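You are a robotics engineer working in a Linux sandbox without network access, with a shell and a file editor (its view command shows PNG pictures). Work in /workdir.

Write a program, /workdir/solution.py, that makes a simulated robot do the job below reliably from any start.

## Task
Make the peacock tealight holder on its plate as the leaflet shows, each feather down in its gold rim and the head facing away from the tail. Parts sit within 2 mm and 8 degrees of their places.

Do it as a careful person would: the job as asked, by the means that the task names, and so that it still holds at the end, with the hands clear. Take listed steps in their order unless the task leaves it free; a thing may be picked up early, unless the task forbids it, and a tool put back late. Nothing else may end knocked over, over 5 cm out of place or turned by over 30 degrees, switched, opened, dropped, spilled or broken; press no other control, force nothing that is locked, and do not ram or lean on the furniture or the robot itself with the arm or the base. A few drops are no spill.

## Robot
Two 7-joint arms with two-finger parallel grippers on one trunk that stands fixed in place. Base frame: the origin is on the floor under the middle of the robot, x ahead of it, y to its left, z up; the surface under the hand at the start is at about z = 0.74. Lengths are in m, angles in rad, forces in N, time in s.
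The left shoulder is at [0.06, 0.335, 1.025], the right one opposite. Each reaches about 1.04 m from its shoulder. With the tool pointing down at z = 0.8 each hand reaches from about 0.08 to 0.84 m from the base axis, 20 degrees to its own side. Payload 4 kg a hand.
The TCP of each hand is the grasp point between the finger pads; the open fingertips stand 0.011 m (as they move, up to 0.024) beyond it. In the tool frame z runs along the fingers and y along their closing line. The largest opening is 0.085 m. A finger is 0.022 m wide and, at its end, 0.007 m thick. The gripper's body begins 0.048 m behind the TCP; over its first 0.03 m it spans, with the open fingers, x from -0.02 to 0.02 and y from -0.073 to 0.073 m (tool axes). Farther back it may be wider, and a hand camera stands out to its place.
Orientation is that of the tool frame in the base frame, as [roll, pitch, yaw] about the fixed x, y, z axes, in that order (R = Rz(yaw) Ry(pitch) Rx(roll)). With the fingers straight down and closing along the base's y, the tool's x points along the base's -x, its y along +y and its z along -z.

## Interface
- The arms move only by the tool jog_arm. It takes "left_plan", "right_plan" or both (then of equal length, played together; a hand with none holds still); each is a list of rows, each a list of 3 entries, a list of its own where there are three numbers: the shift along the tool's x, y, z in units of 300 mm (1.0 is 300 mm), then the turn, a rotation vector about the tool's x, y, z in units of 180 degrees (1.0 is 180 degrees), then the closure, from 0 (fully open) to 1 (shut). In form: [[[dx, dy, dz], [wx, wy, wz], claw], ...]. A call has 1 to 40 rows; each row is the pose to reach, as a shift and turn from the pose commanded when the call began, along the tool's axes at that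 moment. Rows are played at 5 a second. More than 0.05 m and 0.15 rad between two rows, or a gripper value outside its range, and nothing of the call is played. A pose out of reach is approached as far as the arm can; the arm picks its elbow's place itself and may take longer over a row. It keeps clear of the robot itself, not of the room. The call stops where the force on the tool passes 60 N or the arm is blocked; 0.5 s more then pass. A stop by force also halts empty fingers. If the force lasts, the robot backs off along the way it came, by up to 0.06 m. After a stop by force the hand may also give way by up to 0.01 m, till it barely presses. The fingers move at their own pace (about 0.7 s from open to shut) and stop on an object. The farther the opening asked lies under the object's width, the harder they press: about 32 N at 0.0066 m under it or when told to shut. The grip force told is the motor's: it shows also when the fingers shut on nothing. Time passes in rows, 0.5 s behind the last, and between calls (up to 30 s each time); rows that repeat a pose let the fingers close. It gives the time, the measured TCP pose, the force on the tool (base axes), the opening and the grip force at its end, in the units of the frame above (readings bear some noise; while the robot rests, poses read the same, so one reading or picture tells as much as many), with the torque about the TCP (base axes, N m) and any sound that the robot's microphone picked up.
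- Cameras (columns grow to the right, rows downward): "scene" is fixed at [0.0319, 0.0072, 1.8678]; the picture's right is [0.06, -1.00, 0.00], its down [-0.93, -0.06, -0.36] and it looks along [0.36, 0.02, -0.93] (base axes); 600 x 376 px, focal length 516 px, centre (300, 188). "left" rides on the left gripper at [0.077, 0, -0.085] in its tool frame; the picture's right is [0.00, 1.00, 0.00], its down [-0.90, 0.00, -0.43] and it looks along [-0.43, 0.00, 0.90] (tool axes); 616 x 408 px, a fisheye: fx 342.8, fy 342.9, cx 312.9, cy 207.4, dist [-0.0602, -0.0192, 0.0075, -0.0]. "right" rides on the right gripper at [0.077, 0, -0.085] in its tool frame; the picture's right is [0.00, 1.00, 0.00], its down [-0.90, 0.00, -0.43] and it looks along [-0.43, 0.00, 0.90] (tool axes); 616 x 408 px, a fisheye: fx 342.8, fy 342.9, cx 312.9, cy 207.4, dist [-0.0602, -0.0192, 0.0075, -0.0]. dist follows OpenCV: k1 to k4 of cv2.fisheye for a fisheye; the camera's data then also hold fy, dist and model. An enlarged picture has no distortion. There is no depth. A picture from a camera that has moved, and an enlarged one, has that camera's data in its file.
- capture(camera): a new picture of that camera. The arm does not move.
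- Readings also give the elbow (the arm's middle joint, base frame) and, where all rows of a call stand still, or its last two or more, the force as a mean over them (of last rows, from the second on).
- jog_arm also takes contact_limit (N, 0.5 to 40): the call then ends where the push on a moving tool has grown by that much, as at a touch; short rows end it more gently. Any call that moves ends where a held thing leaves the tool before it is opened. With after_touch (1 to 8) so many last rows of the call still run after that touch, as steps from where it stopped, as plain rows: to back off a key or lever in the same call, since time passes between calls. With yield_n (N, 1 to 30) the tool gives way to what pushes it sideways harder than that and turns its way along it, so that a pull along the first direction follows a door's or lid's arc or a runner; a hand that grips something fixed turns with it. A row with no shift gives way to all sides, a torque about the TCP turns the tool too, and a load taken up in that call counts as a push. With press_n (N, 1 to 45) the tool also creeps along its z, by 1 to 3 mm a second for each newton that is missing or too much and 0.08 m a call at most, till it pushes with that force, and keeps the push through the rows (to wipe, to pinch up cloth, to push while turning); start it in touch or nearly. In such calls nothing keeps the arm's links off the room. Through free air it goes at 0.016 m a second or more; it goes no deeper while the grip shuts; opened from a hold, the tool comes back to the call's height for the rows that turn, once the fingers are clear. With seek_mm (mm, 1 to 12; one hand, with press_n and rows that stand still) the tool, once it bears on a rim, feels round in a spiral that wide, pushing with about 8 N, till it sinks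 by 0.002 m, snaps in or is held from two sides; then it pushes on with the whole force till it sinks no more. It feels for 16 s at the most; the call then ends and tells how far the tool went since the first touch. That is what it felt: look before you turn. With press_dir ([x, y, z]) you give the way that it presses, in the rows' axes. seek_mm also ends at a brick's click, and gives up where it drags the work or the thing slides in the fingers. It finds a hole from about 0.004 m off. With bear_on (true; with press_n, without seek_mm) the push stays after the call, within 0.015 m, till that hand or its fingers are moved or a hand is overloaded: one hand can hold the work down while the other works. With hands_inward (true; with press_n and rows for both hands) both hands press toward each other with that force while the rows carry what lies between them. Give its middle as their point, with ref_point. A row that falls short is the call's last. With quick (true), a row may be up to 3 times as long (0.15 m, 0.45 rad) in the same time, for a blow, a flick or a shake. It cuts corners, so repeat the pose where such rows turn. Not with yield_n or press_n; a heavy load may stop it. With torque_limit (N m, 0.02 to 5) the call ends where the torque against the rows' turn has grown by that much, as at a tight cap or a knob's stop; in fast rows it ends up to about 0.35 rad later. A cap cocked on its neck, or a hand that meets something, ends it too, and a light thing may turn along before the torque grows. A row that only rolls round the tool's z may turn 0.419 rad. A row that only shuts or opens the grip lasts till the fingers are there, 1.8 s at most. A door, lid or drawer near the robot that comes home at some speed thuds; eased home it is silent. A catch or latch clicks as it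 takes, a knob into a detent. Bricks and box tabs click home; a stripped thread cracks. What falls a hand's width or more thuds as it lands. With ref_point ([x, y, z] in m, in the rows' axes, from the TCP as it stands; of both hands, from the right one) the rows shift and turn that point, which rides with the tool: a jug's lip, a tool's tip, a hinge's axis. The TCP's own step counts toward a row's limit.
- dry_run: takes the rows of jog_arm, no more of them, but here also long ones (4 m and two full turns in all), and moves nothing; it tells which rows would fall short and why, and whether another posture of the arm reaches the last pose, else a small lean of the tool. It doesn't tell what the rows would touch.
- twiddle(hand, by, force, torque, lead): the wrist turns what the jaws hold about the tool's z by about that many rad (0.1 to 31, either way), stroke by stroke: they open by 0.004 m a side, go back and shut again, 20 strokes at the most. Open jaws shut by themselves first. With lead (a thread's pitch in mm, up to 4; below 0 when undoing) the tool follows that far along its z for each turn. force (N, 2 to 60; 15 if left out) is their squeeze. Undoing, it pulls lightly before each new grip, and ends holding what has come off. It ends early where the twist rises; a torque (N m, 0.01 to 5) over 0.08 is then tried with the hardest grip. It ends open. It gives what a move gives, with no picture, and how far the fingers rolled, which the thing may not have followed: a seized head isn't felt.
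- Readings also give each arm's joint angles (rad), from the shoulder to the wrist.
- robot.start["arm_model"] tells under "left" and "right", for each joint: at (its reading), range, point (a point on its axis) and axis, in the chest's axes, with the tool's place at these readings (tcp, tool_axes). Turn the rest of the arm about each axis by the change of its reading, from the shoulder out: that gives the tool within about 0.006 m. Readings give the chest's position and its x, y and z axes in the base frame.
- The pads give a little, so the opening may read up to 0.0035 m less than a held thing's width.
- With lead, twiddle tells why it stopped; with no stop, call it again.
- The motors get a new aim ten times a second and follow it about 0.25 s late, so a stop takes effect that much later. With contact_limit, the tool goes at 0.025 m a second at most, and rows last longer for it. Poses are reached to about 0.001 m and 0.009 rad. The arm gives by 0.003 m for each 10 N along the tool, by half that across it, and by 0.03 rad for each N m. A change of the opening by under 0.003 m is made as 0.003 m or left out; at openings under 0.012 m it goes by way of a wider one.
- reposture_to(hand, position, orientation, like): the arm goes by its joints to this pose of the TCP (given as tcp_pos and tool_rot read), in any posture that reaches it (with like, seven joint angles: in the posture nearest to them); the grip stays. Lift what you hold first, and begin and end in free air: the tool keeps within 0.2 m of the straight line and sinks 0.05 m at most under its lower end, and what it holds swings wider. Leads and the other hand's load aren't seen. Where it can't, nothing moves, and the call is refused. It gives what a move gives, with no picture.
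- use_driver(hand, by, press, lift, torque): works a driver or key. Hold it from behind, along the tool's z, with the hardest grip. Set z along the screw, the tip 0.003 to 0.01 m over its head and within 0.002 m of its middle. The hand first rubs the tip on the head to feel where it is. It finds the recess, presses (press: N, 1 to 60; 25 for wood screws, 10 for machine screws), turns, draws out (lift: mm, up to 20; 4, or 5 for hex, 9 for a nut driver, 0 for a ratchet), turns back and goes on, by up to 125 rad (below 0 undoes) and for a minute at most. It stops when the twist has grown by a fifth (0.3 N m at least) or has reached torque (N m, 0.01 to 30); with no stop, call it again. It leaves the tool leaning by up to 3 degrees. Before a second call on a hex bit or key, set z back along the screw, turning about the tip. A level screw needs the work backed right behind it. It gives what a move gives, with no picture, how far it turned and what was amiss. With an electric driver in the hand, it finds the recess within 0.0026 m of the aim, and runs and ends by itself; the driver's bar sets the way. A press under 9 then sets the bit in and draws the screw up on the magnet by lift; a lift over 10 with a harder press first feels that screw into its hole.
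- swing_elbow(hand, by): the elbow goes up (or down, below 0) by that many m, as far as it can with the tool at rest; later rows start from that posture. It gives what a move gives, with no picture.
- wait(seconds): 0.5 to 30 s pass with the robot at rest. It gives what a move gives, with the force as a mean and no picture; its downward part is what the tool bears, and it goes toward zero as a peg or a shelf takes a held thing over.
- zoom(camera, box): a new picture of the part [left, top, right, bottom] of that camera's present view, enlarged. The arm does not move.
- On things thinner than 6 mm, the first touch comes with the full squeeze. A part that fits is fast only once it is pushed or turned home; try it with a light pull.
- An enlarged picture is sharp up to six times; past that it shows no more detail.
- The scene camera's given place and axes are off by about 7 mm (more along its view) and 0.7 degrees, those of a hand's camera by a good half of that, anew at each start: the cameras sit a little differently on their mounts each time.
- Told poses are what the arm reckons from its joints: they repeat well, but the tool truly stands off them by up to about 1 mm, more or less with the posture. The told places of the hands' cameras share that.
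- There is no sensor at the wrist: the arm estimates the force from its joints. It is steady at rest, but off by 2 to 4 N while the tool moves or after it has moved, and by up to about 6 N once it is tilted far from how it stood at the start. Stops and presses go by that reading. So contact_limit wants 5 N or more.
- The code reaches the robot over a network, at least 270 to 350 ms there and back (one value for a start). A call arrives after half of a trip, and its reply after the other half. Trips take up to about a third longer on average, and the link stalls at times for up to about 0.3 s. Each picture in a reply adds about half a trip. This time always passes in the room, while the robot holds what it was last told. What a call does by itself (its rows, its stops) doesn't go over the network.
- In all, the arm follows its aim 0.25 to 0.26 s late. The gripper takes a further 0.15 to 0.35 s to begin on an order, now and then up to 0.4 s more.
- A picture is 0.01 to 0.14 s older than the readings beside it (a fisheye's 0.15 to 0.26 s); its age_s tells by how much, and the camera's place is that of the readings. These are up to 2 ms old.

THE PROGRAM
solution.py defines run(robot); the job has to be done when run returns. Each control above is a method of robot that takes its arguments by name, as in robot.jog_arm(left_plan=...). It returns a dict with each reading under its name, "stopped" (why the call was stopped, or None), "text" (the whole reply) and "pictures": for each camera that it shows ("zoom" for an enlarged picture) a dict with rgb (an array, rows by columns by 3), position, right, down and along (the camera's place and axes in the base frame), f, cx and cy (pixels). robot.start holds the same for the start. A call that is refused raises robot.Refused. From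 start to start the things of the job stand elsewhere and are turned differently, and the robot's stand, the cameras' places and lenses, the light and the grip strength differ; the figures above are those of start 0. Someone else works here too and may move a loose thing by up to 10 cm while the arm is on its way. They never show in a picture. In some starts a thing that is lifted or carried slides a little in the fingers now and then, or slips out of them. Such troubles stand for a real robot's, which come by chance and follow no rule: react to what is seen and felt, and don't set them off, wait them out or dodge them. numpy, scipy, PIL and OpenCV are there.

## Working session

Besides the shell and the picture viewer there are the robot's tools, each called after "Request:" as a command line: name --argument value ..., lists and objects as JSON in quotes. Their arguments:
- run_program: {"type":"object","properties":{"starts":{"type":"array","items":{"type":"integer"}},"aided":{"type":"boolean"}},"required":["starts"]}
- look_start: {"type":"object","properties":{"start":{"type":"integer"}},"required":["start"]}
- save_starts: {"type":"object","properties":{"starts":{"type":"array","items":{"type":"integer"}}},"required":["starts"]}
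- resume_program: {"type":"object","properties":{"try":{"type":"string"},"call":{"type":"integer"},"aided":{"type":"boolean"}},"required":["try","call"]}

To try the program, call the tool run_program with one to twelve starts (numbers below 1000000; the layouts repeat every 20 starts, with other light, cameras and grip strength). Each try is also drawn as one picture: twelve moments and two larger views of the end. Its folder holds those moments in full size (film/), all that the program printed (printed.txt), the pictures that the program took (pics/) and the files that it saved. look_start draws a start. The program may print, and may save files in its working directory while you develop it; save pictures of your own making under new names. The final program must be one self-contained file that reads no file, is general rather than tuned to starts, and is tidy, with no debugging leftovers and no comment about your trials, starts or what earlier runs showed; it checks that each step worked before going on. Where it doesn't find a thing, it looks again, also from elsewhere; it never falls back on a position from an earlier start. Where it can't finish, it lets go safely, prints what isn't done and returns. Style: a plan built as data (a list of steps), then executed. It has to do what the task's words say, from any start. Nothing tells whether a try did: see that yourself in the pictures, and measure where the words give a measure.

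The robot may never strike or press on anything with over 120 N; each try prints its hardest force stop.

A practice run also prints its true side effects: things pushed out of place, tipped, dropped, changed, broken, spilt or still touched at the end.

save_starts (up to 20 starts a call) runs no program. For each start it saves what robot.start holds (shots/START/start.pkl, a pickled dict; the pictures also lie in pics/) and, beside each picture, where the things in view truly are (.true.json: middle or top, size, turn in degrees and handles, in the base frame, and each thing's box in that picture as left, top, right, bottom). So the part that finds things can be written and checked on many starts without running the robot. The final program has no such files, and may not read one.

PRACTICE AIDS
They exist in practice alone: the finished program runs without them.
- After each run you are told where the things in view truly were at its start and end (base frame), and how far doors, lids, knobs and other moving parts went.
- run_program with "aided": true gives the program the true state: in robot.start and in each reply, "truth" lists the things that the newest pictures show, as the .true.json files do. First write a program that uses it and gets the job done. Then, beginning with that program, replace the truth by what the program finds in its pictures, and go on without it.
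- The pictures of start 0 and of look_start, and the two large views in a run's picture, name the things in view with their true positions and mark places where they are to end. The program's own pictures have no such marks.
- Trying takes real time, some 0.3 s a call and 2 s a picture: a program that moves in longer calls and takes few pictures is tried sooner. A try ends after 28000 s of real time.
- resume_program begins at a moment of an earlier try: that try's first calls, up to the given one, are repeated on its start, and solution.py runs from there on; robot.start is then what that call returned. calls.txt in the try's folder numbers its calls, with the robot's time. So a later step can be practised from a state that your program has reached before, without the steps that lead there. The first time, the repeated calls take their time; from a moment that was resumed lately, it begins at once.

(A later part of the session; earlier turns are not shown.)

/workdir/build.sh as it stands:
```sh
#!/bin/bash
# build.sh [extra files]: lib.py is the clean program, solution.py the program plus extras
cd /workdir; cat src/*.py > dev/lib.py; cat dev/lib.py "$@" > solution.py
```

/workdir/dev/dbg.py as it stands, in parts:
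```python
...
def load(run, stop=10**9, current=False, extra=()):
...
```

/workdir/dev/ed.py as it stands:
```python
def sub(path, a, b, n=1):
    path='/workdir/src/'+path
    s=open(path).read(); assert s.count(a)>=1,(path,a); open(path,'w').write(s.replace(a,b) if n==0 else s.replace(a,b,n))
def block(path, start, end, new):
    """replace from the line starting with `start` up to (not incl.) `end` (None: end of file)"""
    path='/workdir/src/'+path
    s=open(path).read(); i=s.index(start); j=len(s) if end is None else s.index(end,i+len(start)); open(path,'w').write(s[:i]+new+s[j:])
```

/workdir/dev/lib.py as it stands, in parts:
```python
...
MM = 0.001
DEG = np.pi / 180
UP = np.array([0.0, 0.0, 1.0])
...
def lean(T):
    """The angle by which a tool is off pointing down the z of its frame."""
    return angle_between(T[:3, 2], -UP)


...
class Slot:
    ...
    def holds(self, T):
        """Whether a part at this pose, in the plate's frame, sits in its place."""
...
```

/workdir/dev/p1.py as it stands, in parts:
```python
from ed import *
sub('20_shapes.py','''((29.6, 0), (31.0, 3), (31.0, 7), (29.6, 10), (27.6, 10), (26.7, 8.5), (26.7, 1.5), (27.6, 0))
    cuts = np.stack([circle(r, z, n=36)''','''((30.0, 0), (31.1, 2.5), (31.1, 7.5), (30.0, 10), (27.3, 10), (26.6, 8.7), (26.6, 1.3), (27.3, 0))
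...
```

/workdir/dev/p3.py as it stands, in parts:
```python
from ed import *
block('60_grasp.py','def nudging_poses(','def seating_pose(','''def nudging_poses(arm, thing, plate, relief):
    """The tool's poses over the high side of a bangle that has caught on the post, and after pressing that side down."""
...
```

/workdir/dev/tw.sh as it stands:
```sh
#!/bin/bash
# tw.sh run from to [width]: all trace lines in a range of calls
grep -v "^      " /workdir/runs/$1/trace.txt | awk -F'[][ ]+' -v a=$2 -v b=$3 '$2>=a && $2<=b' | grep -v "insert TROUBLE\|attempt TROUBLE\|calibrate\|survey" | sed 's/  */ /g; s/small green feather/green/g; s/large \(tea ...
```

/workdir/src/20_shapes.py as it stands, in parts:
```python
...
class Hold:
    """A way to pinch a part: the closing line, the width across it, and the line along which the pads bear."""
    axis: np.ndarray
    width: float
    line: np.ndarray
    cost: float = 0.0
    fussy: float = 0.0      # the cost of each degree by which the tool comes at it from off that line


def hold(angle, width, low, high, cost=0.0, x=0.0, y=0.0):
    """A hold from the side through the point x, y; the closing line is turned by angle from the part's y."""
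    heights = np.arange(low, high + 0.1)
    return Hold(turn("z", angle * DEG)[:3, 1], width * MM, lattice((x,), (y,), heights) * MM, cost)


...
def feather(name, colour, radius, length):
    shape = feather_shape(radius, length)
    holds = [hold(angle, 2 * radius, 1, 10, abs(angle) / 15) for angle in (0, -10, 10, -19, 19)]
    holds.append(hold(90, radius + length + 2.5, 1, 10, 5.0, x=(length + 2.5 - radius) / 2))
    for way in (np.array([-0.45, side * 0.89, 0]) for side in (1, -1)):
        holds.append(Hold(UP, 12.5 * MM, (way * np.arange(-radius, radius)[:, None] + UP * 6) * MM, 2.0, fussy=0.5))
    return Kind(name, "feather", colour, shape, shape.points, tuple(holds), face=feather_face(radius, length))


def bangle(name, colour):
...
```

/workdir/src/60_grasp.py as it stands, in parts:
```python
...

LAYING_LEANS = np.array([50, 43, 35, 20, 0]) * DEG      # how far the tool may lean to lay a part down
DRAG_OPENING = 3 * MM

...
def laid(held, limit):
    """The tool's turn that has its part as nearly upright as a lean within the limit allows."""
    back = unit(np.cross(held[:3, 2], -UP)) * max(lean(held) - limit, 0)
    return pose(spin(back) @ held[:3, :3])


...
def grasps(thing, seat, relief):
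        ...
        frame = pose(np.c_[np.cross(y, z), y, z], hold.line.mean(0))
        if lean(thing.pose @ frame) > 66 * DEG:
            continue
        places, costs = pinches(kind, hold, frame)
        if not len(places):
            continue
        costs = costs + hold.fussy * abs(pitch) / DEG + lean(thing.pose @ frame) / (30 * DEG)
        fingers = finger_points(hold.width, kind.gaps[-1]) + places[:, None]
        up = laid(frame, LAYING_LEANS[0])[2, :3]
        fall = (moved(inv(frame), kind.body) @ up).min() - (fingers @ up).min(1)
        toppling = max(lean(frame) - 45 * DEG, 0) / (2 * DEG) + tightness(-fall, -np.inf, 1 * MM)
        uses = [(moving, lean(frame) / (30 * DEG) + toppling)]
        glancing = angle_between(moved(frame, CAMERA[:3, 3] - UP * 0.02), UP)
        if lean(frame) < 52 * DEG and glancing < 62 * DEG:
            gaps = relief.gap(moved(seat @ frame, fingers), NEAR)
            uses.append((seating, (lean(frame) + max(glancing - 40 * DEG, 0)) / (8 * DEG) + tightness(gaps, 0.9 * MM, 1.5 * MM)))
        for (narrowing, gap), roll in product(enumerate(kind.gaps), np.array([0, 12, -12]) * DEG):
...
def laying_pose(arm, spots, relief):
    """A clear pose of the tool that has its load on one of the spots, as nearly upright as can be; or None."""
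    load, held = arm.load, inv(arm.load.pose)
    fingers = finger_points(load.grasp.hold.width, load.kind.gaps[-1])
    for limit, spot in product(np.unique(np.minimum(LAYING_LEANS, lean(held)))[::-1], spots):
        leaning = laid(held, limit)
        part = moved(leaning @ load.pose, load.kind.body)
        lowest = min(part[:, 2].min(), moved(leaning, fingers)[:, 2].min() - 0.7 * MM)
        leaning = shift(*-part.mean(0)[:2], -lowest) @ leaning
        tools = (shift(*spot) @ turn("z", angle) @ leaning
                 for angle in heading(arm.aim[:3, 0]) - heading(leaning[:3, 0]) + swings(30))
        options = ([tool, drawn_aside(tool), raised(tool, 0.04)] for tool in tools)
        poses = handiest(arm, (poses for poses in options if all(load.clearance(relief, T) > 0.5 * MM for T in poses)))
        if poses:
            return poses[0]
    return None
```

```bash
cd /workdir/dev && ./tw.sh 023_start9 20 200 170 | grep -v "^\[.*\] \(tp\|ml\)" | head -40; echo; ./tw.sh 023_start11 140 330 170 | grep -v "^\[.*\] \(tp\|ml\)" | head -40
```

```text
[ 45 184] ex right peacock head [ 538.8 -298.3 751.5 -0. -0. -64.4] s0.63 n1 mid [ 540.1 -301.1 791.8] TRUE peacock head [ 540. -302. 791.] yaw26 tilt0 
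[ 50 192] ex right green [ 268.7 109. 751.8 -179.3 -0.5 175. ] s1.00 n1 mid [265. 109.2 746. ] TRUE purple silk [291. -2. 754.] yaw173 tilt18 
[ 50 192] choose_grasp right w16 gap3.5 lean130 cost48.2 [-14. 0. -14. 0. 50. 0.] tool [ 282.8 107.9 765.8 -178.9 -50.5 174.2] 
[ 57 211] pick opening 14.4 F 37.6 load [-13.9 0. -13.8 0. 50. 0. ] 
[ 57 211] route right 4 legs 
[ 66 232] lay_down green [ 358.2 -131.3 763.8] s0.80 n2 
[ 66 232] attempt ==== green in inner rim 1 False 
[ 72 242] ex right green [ 359.7 -118.5 758.2 -90.7 24.7 -117.5] s1.00 n1 mid [ 363.4 -124.2 756.6] TRUE candle cup [ 478. -174. 761.] yaw-84 tilt0 
[ 72 242] choose_grasp right w12 gap3.5 lean90 cost31.0 [-11.6 -23. 6. 90. 0. 153.2] tool [ 365.7 -120.6 783.9 -179.4 2.1 62.8] 
[ 79 259] pick opening 11.3 F 26.9 load [-11.1 -22.8 6. 90. 0. 153.2] 
[ 86 277] lay_down green [ 359. -128.9 762.1] s0.80 n2 
[ 86 277] attempt ==== green in inner rim 1 False 
[ 94 296] ex right green [ 356. -123.5 758.6 -89.6 25.6 -113.3] s0.93 n1 mid [ 360.1 -128.9 757. ] TRUE candle cup [ 478. -174. 761.] yaw-84 tilt0 
[ 94 296] choose_grasp right w12 gap3.5 lean90 cost31.0 [-11.6 -23. 6. 90. 0. 153.2] tool [ 361.6 -125.4 784.4 179.7 1.2 66.5] 
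[ 101 312] pick opening 11.3 F 24.0 load [-11.7 -23.3 6. 90. 0. 153.2] 
[ 108 328] lay_down green [ 399.9 -159.1 761.6] s0.80 n2 
[ 108 328] attempt ==== green in inner rim 1 False 
[ 117 346] ex right green [ 401. -154.8 758.4 -90. 25.1 -141. ] s0.97 n1 mid [ 402.1 -161.5 756.8] TRUE candle cup [ 478. -174. 761.] yaw-84 tilt0 
[ 117 346] choose_grasp right w12 gap3.5 lean90 cost31.0 [-11.6 -23. 6. -90. 0. -26.8] tool [ 405.4 -159. 784.1 -180. -1.7 -141. ] 
[ 124 362] pick opening 11.3 F 37.8 load [-11.7 -23.2 6. -90. 0. -26.8] 
[ 131 387] lay_down green [ 399.6 -159.3 761.9] s0.80 n2 
[ 131 387] attempt ==== green in inner rim 1 False 
[ 137 396] ex right green [ 400.6 -154.3 757.6 -88.7 25.4 -138.2] s0.86 n1 mid [ 402. -160.9 756.2] TRUE candle cup [ 478. -174. 761.] yaw-84 tilt0 
[ 137 396] choose_grasp right w12 gap3.5 lean90 cost31.0 [-11.6 -23. 6. 90. 0. 153.2] tool [ 404.7 -158. 783.5 178.8 1.4 41.2] 
[ 144 415] pick opening 11.3 F 24.1 load [-11.8 -23.4 6. 90. 0. 153.2] 
[ 151 431] lay_down green [ 400. -159. 761.9] s0.80 n2 
[ 151 431] attempt ==== green in inner rim 1 False 
[ 160 448] ex right green [ 400.5 -152.9 759.8 -89.6 26.2 -136.4] s0.92 n1 mid [ 402.1 -159.5 758.2] TRUE candle cup [ 478. -174. 761.] yaw-84 tilt0 
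[ 160 448] choose_grasp right w12 gap3.5 lean90 cost30.9 [-11.6 -23. 6. -90. 0. -26.8] tool [ 404.7 -157. 785.6 -179.6 -0.7 -136.5] 
[ 167 464] pick opening 11.3 F 29.4 load [-12. -23. 6. -90. 0. -26.8] 
[ 174 489] lay_down green [ 399.8 -159.1 761.9] s0.80 n2 
[ 174 489] attempt ==== green in inner rim 1 False 
[ 180 497] ex right green [ 402.1 -155.6 758.5 -89.2 24.8 -134.4] s0.94 n1 mid [ 404. -162.1 757. ] TRUE candle cup [ 478. -174. 761.] yaw-84 tilt0 
[ 180 497] choose_grasp right w12 gap3.5 lean90 cost31.0 [-11.6 -23. 6. 90. 0. 153.2] tool [ 406.8 -158.9 784.4 179.3 2. 45.3] 
[ 187 517] pick opening 11.3 F 28.7 load [-11.6 -22.8 6. 90. 0. 153.2] 
[ 194 533] lay_down green [ 399.7 -158.4 762.5] s0.80 n2 
[ 194 533] attempt ==== green in inner rim 1 False 

[ 143 342] line_up True off [ 0.3 0.3 5.8 0.1 0. -0.1] aim-tcp [ 0.1 -0.1 0.1] 
[ 144 344] insert True off [ 0.1 0.3 -0.3 0.1 0. -0.1] force [1.4 0.4 3.7] 
[ 151 354] inspect green in inner rim 4: True [-0.3 0.5 -0.1 0.2 -0.4 0.5] 0.99 0.91 0.94 0.94 0.93 0.93 TRUE small green [16.8 38. 5.5] yaw142 tilt0 
[ 151 354] attempt ==== green in inner rim 4 True 
[ 158 378] ex right green [ 272. 219.3 752.4 -179.7 2.5 80.2] s0.83 n1 mid [272.5 222.7 746.3] TRUE small green [272. 223. 746.] yaw-101 tilt180 
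[ 158 378] choose_grasp left w16 gap3.5 lean120 cost44.3 [-15.4 -5.3 -10.8 0. 60. 19. ] tool [264.3 205.5 763.9 179. -57.5 62. ] 
[ 168 403] pick opening 14.4 F 35.7 load [-15.4 -5.3 -10.8 0. 60. 19. ] 
[ 168 403] route left 4 legs 
[ 177 427] lay_down green [459.9 178.7 763.7] s0.80 n2 
[ 177 427] attempt ==== green in inner rim 5 False 
[ 184 436] ex left green [467.8 180.5 758.7 -90.4 25.1 171.8] s0.99 n1 mid [463.7 175.2 757.1] TRUE small green [464. 175. 757.] yaw-8 tilt90 
[ 184 436] choose_grasp left w12 gap3.5 lean90 cost31.0 [-11.6 -23. 6. 90. 0. 153.2] tool [ 467.7 174.3 784.5 -179.6 1.7 -8. ] 
[ 191 452] pick opening 11.2 F 35.9 load [-11.6 -22.8 6. 90. 0. 153.2] 
[ 191 452] route left 4 legs 
[ 200 470] lay_down green [360.9 77.8 762.5] s0.80 n2 
[ 200 470] attempt ==== green in inner rim 5 False 
[ 209 486] ex left green [365.5 77.8 758.7 -90. 25. 144.5] s0.97 n1 mid [359.4 75. 757.1] TRUE small green [359. 76. 757.] yaw-35 tilt90 
[ 209 486] choose_grasp left w12 gap3.5 lean90 cost31.0 [-11.6 -23. 6. -90. 0. -26.8] tool [ 362.7 72.5 784.4 -180. -1.8 144.5] 
[ 216 501] pick opening 11.2 F 27.8 load [-12. -23.2 6. -90. 0. -26.8] 
[ 223 527] lay_down green [361. 78.2 761.8] s0.80 n2 
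[ 223 527] attempt ==== green in inner rim 5 False 
[ 232 558] ex left green [365.8 79.3 758.4 -90.3 24.6 150.7] s0.97 n1 mid [360. 75.8 756.9] TRUE small green [360. 76. 757.] yaw-29 tilt90 
[ 232 558] choose_grasp left w12 gap3.5 lean90 cost31.0 [-11.6 -23. 6. -90. 0. -26.8] tool [363.7 73.4 784.2 179.8 -2.2 150.8] 
[ 239 573] pick opening 11.2 F 35.8 load [-11.7 -22.3 6. -90. 0. -26.8] 
[ 246 598] lay_down green [361.1 77.9 762.8] s0.80 n2 
[ 246 598] attempt ==== green in inner rim 5 False 
[ 255 629] ex left green [365.8 80.7 758.1 -90.5 25.2 154.9] s0.96 n1 mid [360.3 76.8 756.4] TRUE small green [360. 77. 757.] yaw-25 tilt90 
[ 255 629] choose_grasp left w12 gap3.5 lean90 cost31.0 [-11.6 -23. 6. -90. 0. -26.8] tool [363.8 74.8 783.8 179.5 -1.6 155.2] 
[ 262 645] pick opening 11.2 F 36.0 load [-11.5 -23.1 6. -90. 0. -26.8] 
[ 269 667] lay_down green [355.5 78.8 762.4] s0.80 n2 
[ 269 667] attempt ==== green in inner rim 5 False 
[ 277 683] ex left green [351.2 76.2 758.8 -90.2 24.8 -20.2] s0.96 n1 mid [356.4 80.6 757.2] TRUE small green [357. 81. 757.] yaw160 tilt90 
[ 277 683] choose_grasp left w12 gap3.5 lean90 cost31.0 [-11.6 -23. 6. -90. 0. -26.8] tool [352.4 82.3 784.6 179.8 -2.1 -20.2] 
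[ 284 698] pick opening 11.2 F 26.2 load [-12.3 -23.2 6. -90. 0. -26.8] 
[ 291 713] lay_down green [355.8 78.4 761.8] s0.80 n2 
[ 291 713] attempt ==== green in inner rim 5 False 
[ 299 727] ex left green [351.8 77. 759. -90.1 24.7 -15. ] s0.96 n1 mid [356.6 81.9 757.4] TRUE small green [357. 82. 757.] yaw165 tilt90 
[ 299 727] choose_grasp left w12 gap3.5 lean90 cost31.0 [-11.6 -23. 6. -90. 0. -26.8] tool [352.5 83.1 784.7 179.9 -2.1 -15. ] 
[ 306 743] pick opening 11.2 F 25.2 load [-11.7 -22.9 6. -90. 0. -26.8] 
[ 313 758] lay_down green [355.9 78.5 762.2] s0.80 n2 
```

```bash
cd /workdir/dev && cat exp3.py short.py; for r in 023_start12 023_start7 023_start4; do ./tw.sh $r 20 900 150 | grep -A3 "choose_grasp.* w12" | grep -v "pick\|route"; ./tw.sh $r 20 900 150 | grep -A6 "choose_grasp.* w12" | grep " ex "; done
```

```text
def tr(b, p):
    r = LOG[-1][2]; ts = r['truth']; ts = ts['things'] if isinstance(ts, dict) else ts
    t = min(ts, key=lambda t: span(np.array(t['centre'])-p))
    return (np.array(t['centre'])*1000, t['tilt']) if span(np.array(t['centre'])-p) < 0.025 else None
def let_go(self, arm):
    load, arm.load = arm.load, None
    T = arm.tcp @ load.pose; p = moved(T, load.kind.middle)
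    arm.look(p, 0.04); say('EXP before', rpy(T), 'tilt', round(angle_between(T[:3,2],UP)/DEG), tr(self, p))
    arm.set_opening(load.grasp.hold.width + 2 * load.kind.gaps[-1])
    arm.look(p, 0.04); say('EXP open', tr(self, p))
    level = angle_between(T[:3, 2], UP) < 15 * DEG
    if not level:
        arm.glide(drawn_aside(arm.aim), pace=0.004)
        arm.look(p, 0.04); say('EXP aside', tr(self, p))
    arm.glide(backed(arm.aim, standoff(load.kind, load.grasp)), pace=0.01)
    thing = Thing(load.kind, p, T if level else None, sightings=2)
    self.world.things.append(thing)
    return thing
Builder.let_go = let_go
def execute(b, plan):
    w = b.world
    todo = [t for t in w.things if t.kind.form == 'feather' and t.sightings > 1]
    ts = b.arms[0].robot.start['truth']; ts = ts['things'] if isinstance(ts, dict) else ts
    def known_flat(t): return any(span(np.array(q['centre'][:2])-t.place[:2]) < 0.012 and q['tilt'] < 50 and 'feather' in q['name'] for q in ts)
    for t in [t for t in todo if not known_flat(t)]:
        if t not in w.things: continue
        for n in range(5):
            try:
                t = b.examine(t)
                if t is None or t.kind.form != 'feather': break
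                slot = next(s for s in plan if s.kind is t.kind)
                b.examine_neighbours(t)
                arm, grasp = b.choose_grasp(t, slot)
                if grasp is None: b.drag(t); continue
                if angle_between(t.pose[:3,2], UP) < 50*DEG: say('EXP fine after', n); break
                b.pick(arm, t, grasp); b.lay_down(arm, slot); t = w.things[-1]
            except Trouble as e:
                say('EXP trouble', e); b.free_hands(plan[0]); break
PLAN[:] = PLAN[12:]
ATTEMPTS = 6
def execute(builder, plan):
    for slot in plan:
        for _ in range(ATTEMPTS):
            try: builder.attempt(slot)
            except Trouble as trouble:
                print(f"{slot}: {trouble}"); builder.free_hands(slot)
            if slot in builder.world.seated: break
        else:
            if slot.kind.form == 'round': return
    persist(builder.review, 'review')
[ 121 296] choose_grasp right w12 gap3.5 lean90 cost38.2 [-12.3 -24.3 11.9 102. 0. 153.2] tool [ 227.4 105.4 774.1 -168.5 1.5 -76.6] 
[ 138 352] lay_down green [380.5 11.6 760.2] s0.80 n2 
[ 138 352] attempt ==== green in inner rim 4 False 
[ 145 361] ex right green [ 381.7 19.5 751.3 -0. -0. -139.8] s1.00 n1 mid [378.9 17.1 756.7] TRUE small green [379. 17. 757.] yaw40 tilt0 
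[ 141 314] choose_grasp right w12 gap3.5 lean90 cost122.2 [ 14. 25.2 11.9 -102. 0. 163.2] tool [331.6 170.9 776.2 168. 7.2 90.9] 
[ 151 342] STOPPED jog_arm stopped in row 3 (right hand): the held thing left the tool; the commanded pose is now the measured one
[ 158 350] ex right green [336.5 171. 742.8 26.1 11.3 -65. ] s0.91 n1 mid [336.1 165.6 747.2] TRUE large teal f [332. 115. 757.] yaw-179 tilt90 
--
[ 200 427] choose_grasp right w12 gap3.5 lean90 cost35.0 [ -12.3 24.3 11.9 -102. 0. -153.2] tool [321.4 161.6 774.6 168.8 1.8 108.9] 
[ 158 350] ex right green [336.5 171. 742.8 26.1 11.3 -65. ] s0.91 n1 mid [336.1 165.6 747.2] TRUE large teal f [332. 115. 757.] yaw-179 tilt90 
[ 227 480] ex right green [491.6 154.2 751.1 0. 0. 55.5] s1.00 n1 mid [493.7 157.3 755.9] TRUE large teal f [577. 141. 757.] yaw-161 tilt0 
[ 136 319] choose_grasp left w12 gap3.5 lean90 cost35.0 [-12.3 -24.3 11.9 102. 0. 153.2] tool [ 615.5 215. 774.7 -167.8 1.5 85.8] 
[ 150 359] lay_down green [466.8 160.6 759.7] s0.80 n2 
[ 150 359] attempt ==== green in inner rim 4 False 
--
[ 313 680] choose_grasp left w12 gap3.5 lean90 cost24.9 [-12.1 -23.9 6. 90. 0. 153.2] tool [350.5 290.9 778.3 180. 0. 167.9] 
[ 322 697] REFUSED reposture_to it found no way there; nothing moved
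[ 329 721] lay_down teal [359.4 104.3 761.7] s0.80 n2 
[ 156 368] ex left green [462.2 161.4 751.5 0. 0. -40. ] s0.82 n1 mid [465. 159.1 757.7] TRUE large blue f [544. 165. 757.] yaw12 tilt0 
[ 336 731] ex left teal [352.6 93.5 751.5 0. 0. 14.3] s0.78 n1 mid [358.2 94.9 757. ] TRUE large teal f [359. 95. 757.] yaw-165 tilt0 
```

```bash
cd /workdir/dev && python - <<'E'
from ed import *
sub('20_shapes.py','''    fussy: float = 0.0      # the cost of each degree by which the tool comes at it from off that line
''','''    fussy: float = 0.0      # the cost of each degree by which the tool comes at it from off that line
    leans: tuple = (50, 43, 35, 20, 0)      # in degrees, how far the tool may lean to lay the part down, the best first
''')
sub('20_shapes.py','''    for way in (np.array([-0.45, side * 0.89, 0]) for side in (1, -1)):
        holds.append(Hold(UP, 12.5 * MM, (way * np.arange(-radius, radius)[:, None] + UP * 6) * MM, 2.0, fussy=0.5))
''','''    for way in (np.array([-0.45, side * 0.89, 0]) for side in (1, -1)):
        # Held by its faces it is laid down steeply, so that the upper finger is low enough to tip it over.
        line = (way * np.arange(-radius, radius)[:, None] + UP * 6) * MM
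        holds.append(Hold(UP, 12.5 * MM, line, 2.0, fussy=0.5, leans=(34, 28, 40, 22)))
''')
sub('60_grasp.py','''LAYING_LEANS = np.array([50, 43, 35, 20, 0]) * DEG      # how far the tool may lean to lay a part down
''','')
sub('60_grasp.py','laid(frame, LAYING_LEANS[0])','laid(frame, hold.leans[0] * DEG)')
sub('60_grasp.py','''    for limit, spot in product(np.unique(np.minimum(LAYING_LEANS, lean(held)))[::-1], spots):
''','''    for limit, spot in product(dict.fromkeys(min(limit * DEG, lean(held)) for limit in load.grasp.hold.leans), spots):
''')
E
cd ..; ./build.sh dev/trace.py dev/exp3.py
```

```text
(no output)
```

Request:
run_program --starts '[9,11,16,3,2,5]' --aided true

```text
start 9: the program ran to its end; ended at 365 s after 126 calls; force stops 0; side effects: none; picture: runs/024_start9/film.png
truly, at the start (base frame, m): peacock plate middle [0.462, 0.025, 0.772], turned -90.0 degrees; purple silk bangle middle [0.291, -0.002, 0.754], turned 173.0 degrees; gold silk bangle middle [0.293, -0.322, 0.751], turned -54.0 degrees; purple silk bangle middle [0.418, -0.266, 0.756], turned -107.0 degrees; candle cup middle [0.478, -0.174, 0.761], turned -84.0 degrees; tealight middle [0.617, -0.227, 0.748], turned 117.0 degrees; peacock head middle [0.54, -0.302, 0.791], turned 26.0 degrees; large teal feather middle [0.65, 0.28, 0.746], turned 78.0 degrees; large blue feather middle [0.578, 0.266, 0.757], turned 139.0 degrees; large teal feather middle [0.533, 0.404, 0.746], turned -133.0 degrees; large blue feather middle [0.33, 0.246, 0.757], turned 140.0 degrees; large teal feather middle [0.374, 0.326, 0.757], turned -71.0 degrees; large blue feather middle [0.49, 0.337, 0.757], turned -30.0 degrees; large teal feather middle [0.478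, 0.272, 0.757], turned -35.0 degrees; small green feather middle [0.588, 0.328, 0.757], turned -97.0 degrees; small green feather middle [0.38, 0.268, 0.757], turned -155.0 degrees
truly, at the end (base frame, m): peacock plate middle [0.462, 0.025, 0.772], turned -90.0 degrees; purple silk bangle middle [0.291, -0.002, 0.754], turned 173.0 degrees; gold silk bangle middle [0.293, -0.322, 0.751], turned -54.0 degrees; purple silk bangle middle [0.418, -0.266, 0.756], turned -107.0 degrees; candle cup middle [0.478, -0.174, 0.761], turned -84.0 degrees; tealight middle [0.617, -0.227, 0.748], turned 117.0 degrees; peacock head middle [0.54, -0.302, 0.791], turned 26.0 degrees; large teal feather middle [0.65, 0.28, 0.746], turned 78.0 degrees; large blue feather middle [0.578, 0.266, 0.757], turned 139.0 degrees; large teal feather middle [0.533, 0.404, 0.746], turned -133.0 degrees; large blue feather middle [0.33, 0.246, 0.757], turned 140.0 degrees; large teal feather middle [0.428, 0.314, 0.757], turned -70.0 degrees; large blue feather middle [0.49, 0.337, 0.757], turned -30.0 degrees; large teal feather middle [0.478, 0.272, 0.757], turned -35.0 degrees; small green feather middle [0.588, 0.328, 0.757], turned -97.0 degrees; small green feather middle [0.38, 0.268, 0.757], turned -155.0 degrees
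Not done: small green feather in inner rim 1; small green feather in inner rim 2; small green feather in inner rim 3; small green feather in inner rim 4; small green feather in inner rim 5; large teal feather in outer rim 1; large teal feather in outer rim 3; large teal feather in outer rim 5; large teal feather in outer rim 7; large blue feather in outer rim 2; large blue feather in outer rim 4; large blue feather in outer rim 6; purple bangle number 1 on the post; gold bangle number 2 on the post; purple bangle number 3 on the post; candle cup in the post; tealight in the cup; peacock head in its socket
calls 126 sim 364 cpu 22 real 277

start 11: the program ran to its end; ended at 398 s after 144 calls; force stops 0; side effects: none; picture: runs/024_start11/film.png
truly, at the start (base frame, m): peacock plate middle [0.463, -0.075, 0.772], turned -90.0 degrees; purple silk bangle middle [0.296, -0.069, 0.756], turned -109.0 degrees; gold silk bangle middle [0.364, -0.428, 0.754], turned -79.0 degrees; purple silk bangle middle [0.459, -0.347, 0.756], turned 83.0 degrees; candle cup middle [0.329, -0.347, 0.761], turned -161.0 degrees; tealight middle [0.599, -0.338, 0.756], turned 34.0 degrees; peacock head middle [0.581, -0.469, 0.75], turned -147.0 degrees; large teal feather middle [0.556, 0.178, 0.757], turned 69.0 degrees; large blue feather middle [0.641, 0.191, 0.746], turned -124.0 degrees; large teal feather middle [0.494, 0.25, 0.757], turned 117.0 degrees; large blue feather middle [0.452, 0.105, 0.757], turned 85.0 degrees; large teal feather middle [0.37, 0.196, 0.757], turned 117.0 degrees; large blue feather middle [0.442, 0.314, 0.746], turned 141.0 degrees; large teal feather middle [0.286, 0.064, 0.752], turned -154.0 degrees; small green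 feather middle [0.452, 0.174, 0.757], turned 143.0 degrees; small green feather middle [0.272, 0.223, 0.746], turned -101.0 degrees
truly, at the end (base frame, m): peacock plate middle [0.462, -0.075, 0.772], turned -90.0 degrees; purple silk bangle middle [0.296, -0.069, 0.756], turned -109.0 degrees; gold silk bangle middle [0.364, -0.428, 0.754], turned -79.0 degrees; purple silk bangle middle [0.459, -0.347, 0.756], turned 83.0 degrees; candle cup middle [0.329, -0.347, 0.761], turned -161.0 degrees; tealight middle [0.599, -0.338, 0.756], turned 34.0 degrees; peacock head middle [0.581, -0.469, 0.75], turned -147.0 degrees; large teal feather middle [0.556, 0.178, 0.757], turned 69.0 degrees; large blue feather middle [0.641, 0.191, 0.746], turned -124.0 degrees; large teal feather middle [0.494, 0.25, 0.757], turned 117.0 degrees; large blue feather middle [0.452, 0.105, 0.757], turned 85.0 degrees; large teal feather middle [0.37, 0.196, 0.757], turned 117.0 degrees; large blue feather middle [0.442, 0.314, 0.746], turned 141.0 degrees; large teal feather middle [0.286, 0.065, 0.752], turned -154.0 degrees; small green feather middle [0.452, 0.174, 0.757], turned 143.0 degrees; small green feather middle [0.45, -0.252, 0.757], turned 81.0 degrees
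Not done: small green feather in inner rim 1; small green feather in inner rim 2; small green feather in inner rim 3; small green feather in inner rim 4; small green feather in inner rim 5; large teal feather in outer rim 1; large teal feather in outer rim 3; large teal feather in outer rim 5; large teal feather in outer rim 7; large blue feather in outer rim 2; large blue feather in outer rim 4; large blue feather in outer rim 6; purple bangle number 1 on the post; gold bangle number 2 on the post; purple bangle number 3 on the post; candle cup in the post; tealight in the cup; peacock head in its socket
calls 144 sim 398 cpu 27 real 306

start 16: the program ran to its end; ended at 503 s after 223 calls; force stops 0; side effects: none; picture: runs/024_start16/film.png
truly, at the start (base frame, m): peacock plate middle [0.579, -0.177, 0.772], turned 94.0 degrees; purple silk bangle middle [0.396, -0.375, 0.756], turned 129.0 degrees; gold silk bangle middle [0.456, -0.494, 0.756], turned 49.0 degrees; purple silk bangle middle [0.577, -0.567, 0.745], turned 29.0 degrees; candle cup middle [0.545, -0.37, 0.761], turned -90.0 degrees; tealight middle [0.656, -0.407, 0.759], turned 25.0 degrees; peacock head middle [0.593, -0.471, 0.791], turned 107.0 degrees; large teal feather middle [0.644, 0.004, 0.757], turned -17.0 degrees; large blue feather middle [0.787, 0.058, 0.746], turned 56.0 degrees; large teal feather middle [0.592, 0.227, 0.746], turned 9.0 degrees; large blue feather middle [0.417, -0.089, 0.757], turned 7.0 degrees; large teal feather middle [0.639, 0.199, 0.746], turned 155.0 degrees; large blue feather middle [0.536, 0.127, 0.757], turned -153.0 degrees; large teal feather middle [0.462, 0.059, 0.757], turned -92.0 degrees; small green feather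 middle [0.415, -0.048, 0.757], turned -169.0 degrees; small green feather middle [0.419, -0.17, 0.757], turned 126.0 degrees
truly, at the end (base frame, m): peacock plate middle [0.579, -0.177, 0.772], turned 94.0 degrees; purple silk bangle middle [0.396, -0.375, 0.756], turned 129.0 degrees; gold silk bangle middle [0.456, -0.494, 0.756], turned 49.0 degrees; purple silk bangle middle [0.577, -0.567, 0.745], turned 29.0 degrees; candle cup middle [0.545, -0.37, 0.761], turned -90.0 degrees; tealight middle [0.656, -0.407, 0.759], turned 25.0 degrees; peacock head middle [0.593, -0.471, 0.791], turned 107.0 degrees; large teal feather middle [0.644, 0.004, 0.757], turned -17.0 degrees; large blue feather middle [0.787, 0.058, 0.746], turned 56.0 degrees; large teal feather middle [0.592, 0.227, 0.746], turned 9.0 degrees; large blue feather middle [0.417, -0.089, 0.757], turned 7.0 degrees; large teal feather middle [0.552, 0.026, 0.757], turned 157.0 degrees; large blue feather middle [0.536, 0.127, 0.757], turned -153.0 degrees; large teal feather middle [0.462, 0.059, 0.757], turned -92.0 degrees; small green feather middle [0.415, -0.048, 0.757], turned -169.0 degrees; small green feather middle [0.419, -0.17, 0.757], turned 126.0 degrees
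Not done: small green feather in inner rim 1; small green feather in inner rim 2; small green feather in inner rim 3; small green feather in inner rim 4; small green feather in inner rim 5; large teal feather in outer rim 1; large teal feather in outer rim 3; large teal feather in outer rim 5; large teal feather in outer rim 7; large blue feather in outer rim 2; large blue feather in outer rim 4; large blue feather in outer rim 6; purple bangle number 1 on the post; gold bangle number 2 on the post; purple bangle number 3 on the post; candle cup in the post; tealight in the cup; peacock head in its socket
calls 223 sim 503 cpu 33 real 390

start 3: the program ran to its end; ended at 441 s after 190 calls; force stops 0; side effects: none; picture: runs/024_start3/film.png
truly, at the start (base frame, m): peacock plate middle [0.513, -0.075, 0.772], turned -90.0 degrees; purple silk bangle middle [0.382, -0.299, 0.756], turned 29.0 degrees; gold silk bangle middle [0.374, -0.408, 0.756], turned 34.0 degrees; purple silk bangle middle [0.495, -0.365, 0.756], turned -90.0 degrees; candle cup middle [0.48, -0.282, 0.761], turned -123.0 degrees; tealight middle [0.652, -0.355, 0.755], turned -32.0 degrees; peacock head middle [0.546, -0.459, 0.78], turned 104.0 degrees; large teal feather middle [0.617, 0.123, 0.757], turned 0.0 degrees; large blue feather middle [0.553, 0.166, 0.757], turned -78.0 degrees; large teal feather middle [0.376, 0.3, 0.746], turned -51.0 degrees; large blue feather middle [0.376, -0.1, 0.757], turned 87.0 degrees; large teal feather middle [0.586, 0.311, 0.746], turned -13.0 degrees; large blue feather middle [0.505, 0.319, 0.746], turned 134.0 degrees; large teal feather middle [0.352, 0.146, 0.757], turned 48.0 degrees; small green feather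 middle [0.322, 0.019, 0.746], turned -102.0 degrees; small green feather middle [0.415, 0.169, 0.757], turned -107.0 degrees
truly, at the end (base frame, m): peacock plate middle [0.513, -0.075, 0.772], turned -90.0 degrees; purple silk bangle middle [0.382, -0.299, 0.756], turned 29.0 degrees; gold silk bangle middle [0.374, -0.408, 0.756], turned 34.0 degrees; purple silk bangle middle [0.495, -0.365, 0.756], turned -90.0 degrees; candle cup middle [0.48, -0.282, 0.761], turned -123.0 degrees; tealight middle [0.652, -0.354, 0.755], turned -32.0 degrees; peacock head middle [0.546, -0.459, 0.78], turned 104.0 degrees; large teal feather middle [0.617, 0.123, 0.757], turned 0.0 degrees; large blue feather middle [0.553, 0.166, 0.757], turned -78.0 degrees; large teal feather middle [0.376, 0.3, 0.746], turned -51.0 degrees; large blue feather middle [0.376, -0.1, 0.757], turned 87.0 degrees; large teal feather middle [0.586, 0.311, 0.746], turned -13.0 degrees; large blue feather middle [0.505, 0.319, 0.746], turned 134.0 degrees; large teal feather middle [0.352, 0.146, 0.757], turned 48.0 degrees; small green feather middle [0.561, -0.263, 0.757], turned -10.0 degrees; small green feather middle [0.415, 0.169, 0.757], turned -107.0 degrees
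Not done: small green feather in inner rim 1; small green feather in inner rim 2; small green feather in inner rim 3; small green feather in inner rim 4; small green feather in inner rim 5; large teal feather in outer rim 1; large teal feather in outer rim 3; large teal feather in outer rim 5; large teal feather in outer rim 7; large blue feather in outer rim 2; large blue feather in outer rim 4; large blue feather in outer rim 6; purple bangle number 1 on the post; gold bangle number 2 on the post; purple bangle number 3 on the post; candle cup in the post; tealight in the cup; peacock head in its socket
calls 190 sim 440 cpu 29 real 352

start 2: the program ran to its end; ended at 297 s after 103 calls; force stops 0; side effects: none; picture: runs/024_start2/film.png
truly, at the start (base frame, m): peacock plate middle [0.513, -0.025, 0.772], turned -90.0 degrees; purple silk bangle middle [0.354, -0.208, 0.756], turned 90.0 degrees; gold silk bangle middle [0.354, -0.325, 0.756], turned 33.0 degrees; purple silk bangle middle [0.495, -0.315, 0.756], turned -90.0 degrees; candle cup middle [0.507, -0.235, 0.761], turned 178.0 degrees; tealight middle [0.57, -0.241, 0.759], turned -122.0 degrees; peacock head middle [0.553, -0.388, 0.78], turned 57.0 degrees; large teal feather middle [0.594, 0.154, 0.757], turned -17.0 degrees; large blue feather middle [0.616, 0.224, 0.757], turned -74.0 degrees; large teal feather middle [0.507, 0.275, 0.757], turned -103.0 degrees; large blue feather middle [0.673, 0.278, 0.746], turned 62.0 degrees; large teal feather middle [0.426, 0.273, 0.757], turned -118.0 degrees; large blue feather middle [0.401, 0.369, 0.746], turned -141.0 degrees; large teal feather middle [0.453, 0.203, 0.757], turned 91.0 degrees; small green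 feather middle [0.336, 0.017, 0.746], turned -102.0 degrees; small green feather middle [0.354, -0.044, 0.757], turned -116.0 degrees
truly, at the end (base frame, m): peacock plate middle [0.513, -0.025, 0.772], turned -90.0 degrees; purple silk bangle middle [0.354, -0.208, 0.756], turned 90.0 degrees; gold silk bangle middle [0.354, -0.325, 0.756], turned 33.0 degrees; purple silk bangle middle [0.495, -0.315, 0.756], turned -90.0 degrees; candle cup middle [0.507, -0.235, 0.761], turned 178.0 degrees; tealight middle [0.57, -0.241, 0.759], turned -122.0 degrees; peacock head middle [0.553, -0.388, 0.78], turned 57.0 degrees; large teal feather middle [0.594, 0.154, 0.757], turned -17.0 degrees; large blue feather middle [0.616, 0.224, 0.757], turned -74.0 degrees; large teal feather middle [0.507, 0.275, 0.757], turned -103.0 degrees; large blue feather middle [0.56, -0.183, 0.757], turned -132.0 degrees; large teal feather middle [0.426, 0.273, 0.757], turned -118.0 degrees; large blue feather middle [0.401, 0.369, 0.746], turned -141.0 degrees; large teal feather middle [0.453, 0.203, 0.757], turned 91.0 degrees; small green feather middle [0.336, 0.017, 0.746], turned -102.0 degrees; small green feather middle [0.354, -0.044, 0.757], turned -116.0 degrees
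Not done: small green feather in inner rim 1; small green feather in inner rim 2; small green feather in inner rim 3; small green feather in inner rim 4; small green feather in inner rim 5; large teal feather in outer rim 1; large teal feather in outer rim 3; large teal feather in outer rim 5; large teal feather in outer rim 7; large blue feather in outer rim 2; large blue feather in outer rim 4; large blue feather in outer rim 6; purple bangle number 1 on the post; gold bangle number 2 on the post; purple bangle number 3 on the post; candle cup in the post; tealight in the cup; peacock head in its socket
calls 103 sim 297 cpu 23 real 235

start 5: the program ran to its end; ended at 630 s after 271 calls; force stops 0; side effects: none; picture: runs/024_start5/film.png
truly, at the start (base frame, m): peacock plate middle [0.513, -0.125, 0.772], turned -90.0 degrees; purple silk bangle middle [0.341, -0.324, 0.754], turned 34.0 degrees; gold silk bangle middle [0.386, -0.439, 0.756], turned 94.0 degrees; purple silk bangle middle [0.486, -0.455, 0.756], turned 93.0 degrees; candle cup middle [0.534, -0.31, 0.761], turned -84.0 degrees; tealight middle [0.602, -0.34, 0.759], turned -109.0 degrees; peacock head middle [0.515, -0.391, 0.791], turned -27.0 degrees; large teal feather middle [0.583, 0.055, 0.757], turned 123.0 degrees; large blue feather middle [0.734, 0.101, 0.746], turned 24.0 degrees; large teal feather middle [0.443, 0.272, 0.746], turned 13.0 degrees; large blue feather middle [0.628, 0.201, 0.757], turned 119.0 degrees; large teal feather middle [0.421, 0.197, 0.757], turned 148.0 degrees; large blue feather middle [0.587, 0.27, 0.746], turned -80.0 degrees; large teal feather middle [0.367, -0.011, 0.757], turned -175.0 degrees; small green feather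 middle [0.529, 0.078, 0.757], turned -41.0 degrees; small green feather middle [0.37, -0.09, 0.757], turned -132.0 degrees
truly, at the end (base frame, m): peacock plate middle [0.513, -0.125, 0.772], turned -90.0 degrees; purple silk bangle middle [0.341, -0.324, 0.754], turned 34.0 degrees; gold silk bangle middle [0.386, -0.439, 0.756], turned 94.0 degrees; purple silk bangle middle [0.486, -0.455, 0.756], turned 93.0 degrees; candle cup middle [0.534, -0.31, 0.761], turned -84.0 degrees; tealight middle [0.602, -0.34, 0.759], turned -109.0 degrees; peacock head middle [0.515, -0.391, 0.791], turned -27.0 degrees; large teal feather middle [0.583, 0.055, 0.757], turned 123.0 degrees; large blue feather middle [0.734, 0.101, 0.746], turned 24.0 degrees; large teal feather middle [0.443, 0.272, 0.746], turned 13.0 degrees; large blue feather middle [0.628, 0.201, 0.757], turned 119.0 degrees; large teal feather middle [0.421, 0.197, 0.757], turned 148.0 degrees; large blue feather middle [0.587, 0.27, 0.746], turned -80.0 degrees; large teal feather middle [0.367, -0.011, 0.757], turned -175.0 degrees; small green feather middle [0.529, 0.078, 0.757], turned -41.0 degrees; small green feather middle [0.37, -0.09, 0.757], turned -132.0 degrees
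Not done: small green feather in inner rim 1; small green feather in inner rim 2; small green feather in inner rim 3; small green feather in inner rim 4; small green feather in inner rim 5; large teal feather in outer rim 1; large teal feather in outer rim 3; large teal feather in outer rim 5; large teal feather in outer rim 7; large blue feather in outer rim 2; large blue feather in outer rim 4; large blue feather in outer rim 6; purple bangle number 1 on the post; gold bangle number 2 on the post; purple bangle number 3 on the post; candle cup in the post; tealight in the cup; peacock head in its socket
calls 271 sim 630 cpu 35 real 490
```

```bash
cd /workdir/dev && cat > x3.sh <<'E'
for r in "$@"; do echo "== $r"; ./tw.sh $r 30 900 135 | grep -B1 "choose_grasp.* lean\(9\|1[0-9]\)[0-9] \|EXP\|TROUBLE\|STOPPED\|drag" | grep -v "^--\|route\|EXP open\|EXP aside\|] pick op\|lean0" | sed 's/mid \[.*//; s/gap3.5//; s/tool \[.*//'; done
E
bash x3.sh 024_start9 024_start11 024_start16 024_start3 024_start2 024_start5
```

```text
== 024_start9
[ 57 205] EXP fine after 0
[ 62 223] ex left green [302.4 379.2 747.7 89.8 26.8 166.5] s0.90 n1 
[ 62 223] choose_grasp left w12  lean90 cost33.8 [-12.3 24.3 11.9 102. 0. 26.8] 
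[ 69 237] STOPPED jog_arm stopped in row 3 (left hand): the held thing left the tool; the commanded pose is now the measured one
[ 70 239] pick TROUBLE the green slipped out of the fingers
[ 70 239] EXP trouble the green slipped out of the fingers
[ 76 263] ex left green [ 267.8 107.4 751.5 -179.4 -0.1 175. ] s0.99 n1 
[ 76 263] choose_grasp left w16  lean130 cost48.4 [-14. 0. -14. 0. 50. 0.] 
[ 90 295] EXP before [ 351.4 -130.2 766. -0.3 80.2 -5.6] tilt 80 None
[ 101 313] ex left green [ 351. -144.7 758.7 90.6 24.4 82.8] s0.97 n1 
[ 101 313] choose_grasp left w12  lean90 cost25.5 [ -11.2 22.1 6. -90. 0. -153.2] 
[ 113 339] EXP before [ 391.6 -166. 758.2 52.8 21.8 65.8] tilt 56 None
[ 124 355] EXP fine after 2
== 024_start11
[ 55 198] EXP fine after 0
[ 60 205] EXP fine after 0
[ 65 213] EXP fine after 0
[ 70 230] ex left green [ 270.6 219.2 752.3 -179.7 -0.1 79.2] s1.00 n1 
[ 70 230] choose_grasp left w16  lean120 cost44.5 [-16.2 -5.6 -11.3 0. 60. 19. ] 
[ 84 274] EXP before [ 332.9 -255.6 765.4 -41.8 63. -75.3] tilt 70 (array([ 339., -260., 763.]), 70)
[ 95 292] ex left green [ 335.9 -253.2 759.5 -89.4 25.2 -94.6] s0.95 n1 
[ 95 292] choose_grasp left w12  lean90 cost25.5 [-11.2 -22.1 6. -90. 0. -26.8] 
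[ 106 314] EXP before [ 452.7 -254.7 757.6 -52.7 22.1 -78.9] tilt 56 (array([ 459., -258., 760.]), 59)
[ 120 342] ex right green [ 456.8 -253.8 758.5 -89.6 26.9 -92.6] s0.81 n1 
[ 120 342] choose_grasp right w12  lean90 cost25.4 [-11.2 -22.1 6. 90. 0. 153.2] 
[ 132 371] EXP before [ 456. -252.7 757.4 -53.3 21.9 -107.6] tilt 56 (array([ 458., -258., 760.]), 58)
[ 143 390] EXP fine after 3
== 024_start16
[ 51 171] EXP fine after 0
[ 56 179] EXP fine after 0
[ 68 207] ex left teal [ 598.3 228.2 740.1 0. -0. -171.6] s0.77 n1 
[ 68 207] choose_grasp right w24 gap2.0 lean120 cost46.8 [-15.8 2.8 -10.7 -0. 60. -10. ] 
[ 80 239] REFUSED reposture_to it found no way there; nothing moved
[ 86 255] EXP before [555.4 21.1 772.8 25.2 67.9 -18.2] tilt 70 (array([563., 17., 769.]), 70)
[ 97 270] EXP fine after 1
[ 102 278] ex right green [ 369.4 -236.3 751.2 -179.9 -0.4 -179.9] s0.99 n1 
[ 102 278] choose_grasp right w16  lean130 cost48.2 [-14. 0. -14. 0. 50. 0.] 
[ 117 311] EXP before [480.2 -19.5 766.6 -1.4 79.9 -1.6] tilt 80 None
[ 131 339] ex right green [481.6 -7. 758.6 -89.8 25.3 -90.9] s0.99 n1 
[ 131 339] choose_grasp right w12  lean90 cost25.4 [-11.2 -22.1 6. 90. 0. 153.2] 
[ 143 363] EXP before [610.6 85.7 757.5 -52.7 22.1 -74.9] tilt 56 None
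[ 155 379] ex right green [613.4 85.3 758.8 -90.9 25.4 -89.6] s0.96 n1 
[ 155 379] choose_grasp right w12  lean90 cost25.5 [-11.2 -22.1 6. 90. 0. 153.2] 
[ 167 404] EXP before [610.3 86. 757.7 -53. 22.1 -73.1] tilt 56 None
[ 179 421] ex right green [613.3 85.6 758.6 -90.9 25.2 -87.5] s0.96 n1 
[ 179 421] choose_grasp right w12  lean90 cost25.5 [-11.2 -22.1 6. 90. 0. 153.2] 
[ 191 445] EXP before [610.3 85.4 757.3 -53.1 22. -70.7] tilt 56 None
[ 203 462] ex right green [613. 87.4 758.6 -90.9 25. -85. ] s0.95 n1 
[ 203 462] choose_grasp right w12  lean90 cost25.5 [-11.2 -22.1 6. 90. 0. 153.2] 
[ 215 486] EXP before [610.4 85.5 757.7 -52.9 22. -68.2] tilt 56 None
== 024_start3
[ 49 175] EXP fine after 0
[ 59 188] EXP fine after 0
[ 64 196] ex left green [321.1 15.2 751.3 179.3 -0.9 77.6] s0.74 n1 
[ 64 196] choose_grasp left w16  lean140 cost55.5 [ -10.2 -1.8 -16.2 -0. -40. -170. ] 
[ 79 224] EXP before [ 572.4 -253.7 765.6 -91.2 79.9 155.7] tilt 90 (array([ 569., -257., 762.]), 89)
[ 92 246] ex right green [ 574.2 -251.5 758.4 -91.3 24.5 159.8] s0.92 n1 
[ 92 246] choose_grasp right w12  lean90 cost25.5 [-11.2 -22.1 6. -90. 0. -26.8] 
[ 103 269] EXP before [ 566.3 -254.2 757.2 -52.6 21.9 177.7] tilt 56 (array([ 561., -260., 760.]), 56)
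[ 116 299] ex right green [ 566. -256. 758.9 -89.9 25.7 163.7] s0.87 n1 
[ 116 299] choose_grasp right w12  lean90 cost25.4 [-11.2 -22.1 6. 90. 0. 153.2] 
[ 127 322] EXP before [ 566.1 -254.1 757.6 -53. 21.8 179.6] tilt 56 (array([ 559., -259., 760.]), 59)
[ 141 343] ex right green [ 564.4 -255.6 758.4 -90.3 25.1 164.9] s0.97 n1 
[ 141 343] choose_grasp right w12  lean90 cost25.5 [-11.2 -22.1 6. 90. 0. 153.2] 
[ 152 366] EXP before [ 565.8 -253.5 757. -53.1 22.1 -178.5] tilt 56 (array([ 560., -259., 760.]), 55)
[ 165 386] ex right green [ 565.5 -256.1 758. -90.4 25.1 166.9] s0.97 n1 
[ 165 386] choose_grasp right w12  lean90 cost25.5 [-11.2 -22.1 6. 90. 0. 153.2] 
[ 176 408] EXP before [ 565.7 -253.7 757.4 -53.2 21.8 -176.4] tilt 56 (array([ 561., -260., 761.]), 48)
[ 189 435] EXP fine after 0
== 024_start2
[ 48 189] EXP fine after 0
[ 53 196] EXP fine after 0
[ 61 216] ex left blue [ 675.3 282.6 750.9 179.2 -0.4 -118.2] s1.00 n1 
[ 61 216] choose_grasp left w24  lean120 cost45.5 [-15.9 5.5 -11.2 -0. 60. -19. ] 
[ 75 247] EXP before [ 567.1 -181.1 771.4 42.2 62.6 67.8] tilt 70 (array([ 573., -177., 769.]), 70)
[ 94 277] EXP fine after 1
[ 102 291] EXP fine after 0
== 024_start5
[ 49 177] EXP fine after 0
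[ 54 184] choose_grasp none 
[ 57 194] STOPPED jog_arm stopped in row 15 (right hand): the force on the tool changed by as much as was asked; the commanded pose now
[ 59 199] drag green [314.2 72.7 743.2 -31.2 -12.5 67.1] s0.72 n1 
[ 65 205] ex right green [333.8 80. 747.4 -89.3 25. 86.8] s0.95 n1 
[ 65 205] choose_grasp right w12  lean90 cost33.5 [ -12.3 -24.3 11.9 -102. 0. -26.8] 
[ 78 232] EXP before [ 467.1 -307.8 757.9 -53.1 21.9 162. ] tilt 56 None
[ 93 264] ex right green [ 464.5 -310.1 758.4 -90.1 25. 153.9] s0.78 n1 
[ 93 264] choose_grasp right w12  lean90 cost25.5 [-11.2 -22.1 6. 90. 0. 153.2] 
[ 105 288] EXP before [ 467.1 -306.8 758. -53. 22.1 169.7] tilt 56 None
[ 119 311] ex right green [ 466.8 -308.5 758.4 -89.8 25.6 157. ] s0.94 n1 
[ 119 311] choose_grasp right w12  lean90 cost25.4 [-11.2 -22.1 6. 90. 0. 153.2] 
[ 130 335] EXP before [ 457. -306. 758.1 -53.1 22.1 172.4] tilt 56 None
[ 144 357] ex right green [ 456.5 -307.6 758.2 -89.9 25.3 158. ] s0.96 n1 
[ 144 357] choose_grasp right w12  lean90 cost25.4 [-11.2 -22.1 6. 90. 0. 153.2] 
[ 155 380] EXP before [ 456.7 -306.2 758.2 -52.9 22. 173.8] tilt 56 None
[ 169 408] ex right green [ 336.9 -197.2 746.8 -90. 24.5 102. ] s0.67 n1 
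[ 169 408] choose_grasp left w12  lean90 cost35.9 [ -9.6 -25.6 11.9 -102. 0. -26.8] 
[ 182 441] EXP before [ 428.5 -251.7 757.7 -53. 21.7 -122. ] tilt 56 None
[ 195 467] ex left green [ 425.4 -258.3 754. 88.9 -26.4 48.5] s0.60 n1 
[ 195 467] choose_grasp right w12  lean90 cost48.9 [ 9.1 24.5 6. 90. 0. -13.2] 
[ 209 503] EXP before [ 421.5 -262.4 758.4 55.5 -10.8 54.4] tilt 56 None
[ 222 527] ex right green [ 422.3 -257. 758.1 -90. 25.2 -132.1] s0.96 n1 
[ 222 527] choose_grasp right w12  lean90 cost25.5 [-11.2 -22.1 6. 90. 0. 153.2] 
[ 234 553] EXP before [ 397.8 -231.3 758.2 -53.1 21.9 -116.2] tilt 56 None
[ 247 578] ex right green [ 397.8 -231.6 758.8 -89.8 25.5 -129.9] s0.94 n1 
[ 247 578] choose_grasp right w12  lean90 cost25.4 [-11.2 -22.1 6. 90. 0. 153.2] 
[ 259 603] EXP before [ 397.2 -231.9 757.7 -53.1 21.9 -113.8] tilt 56 None
[ 270 621] EXP fine after 4
```

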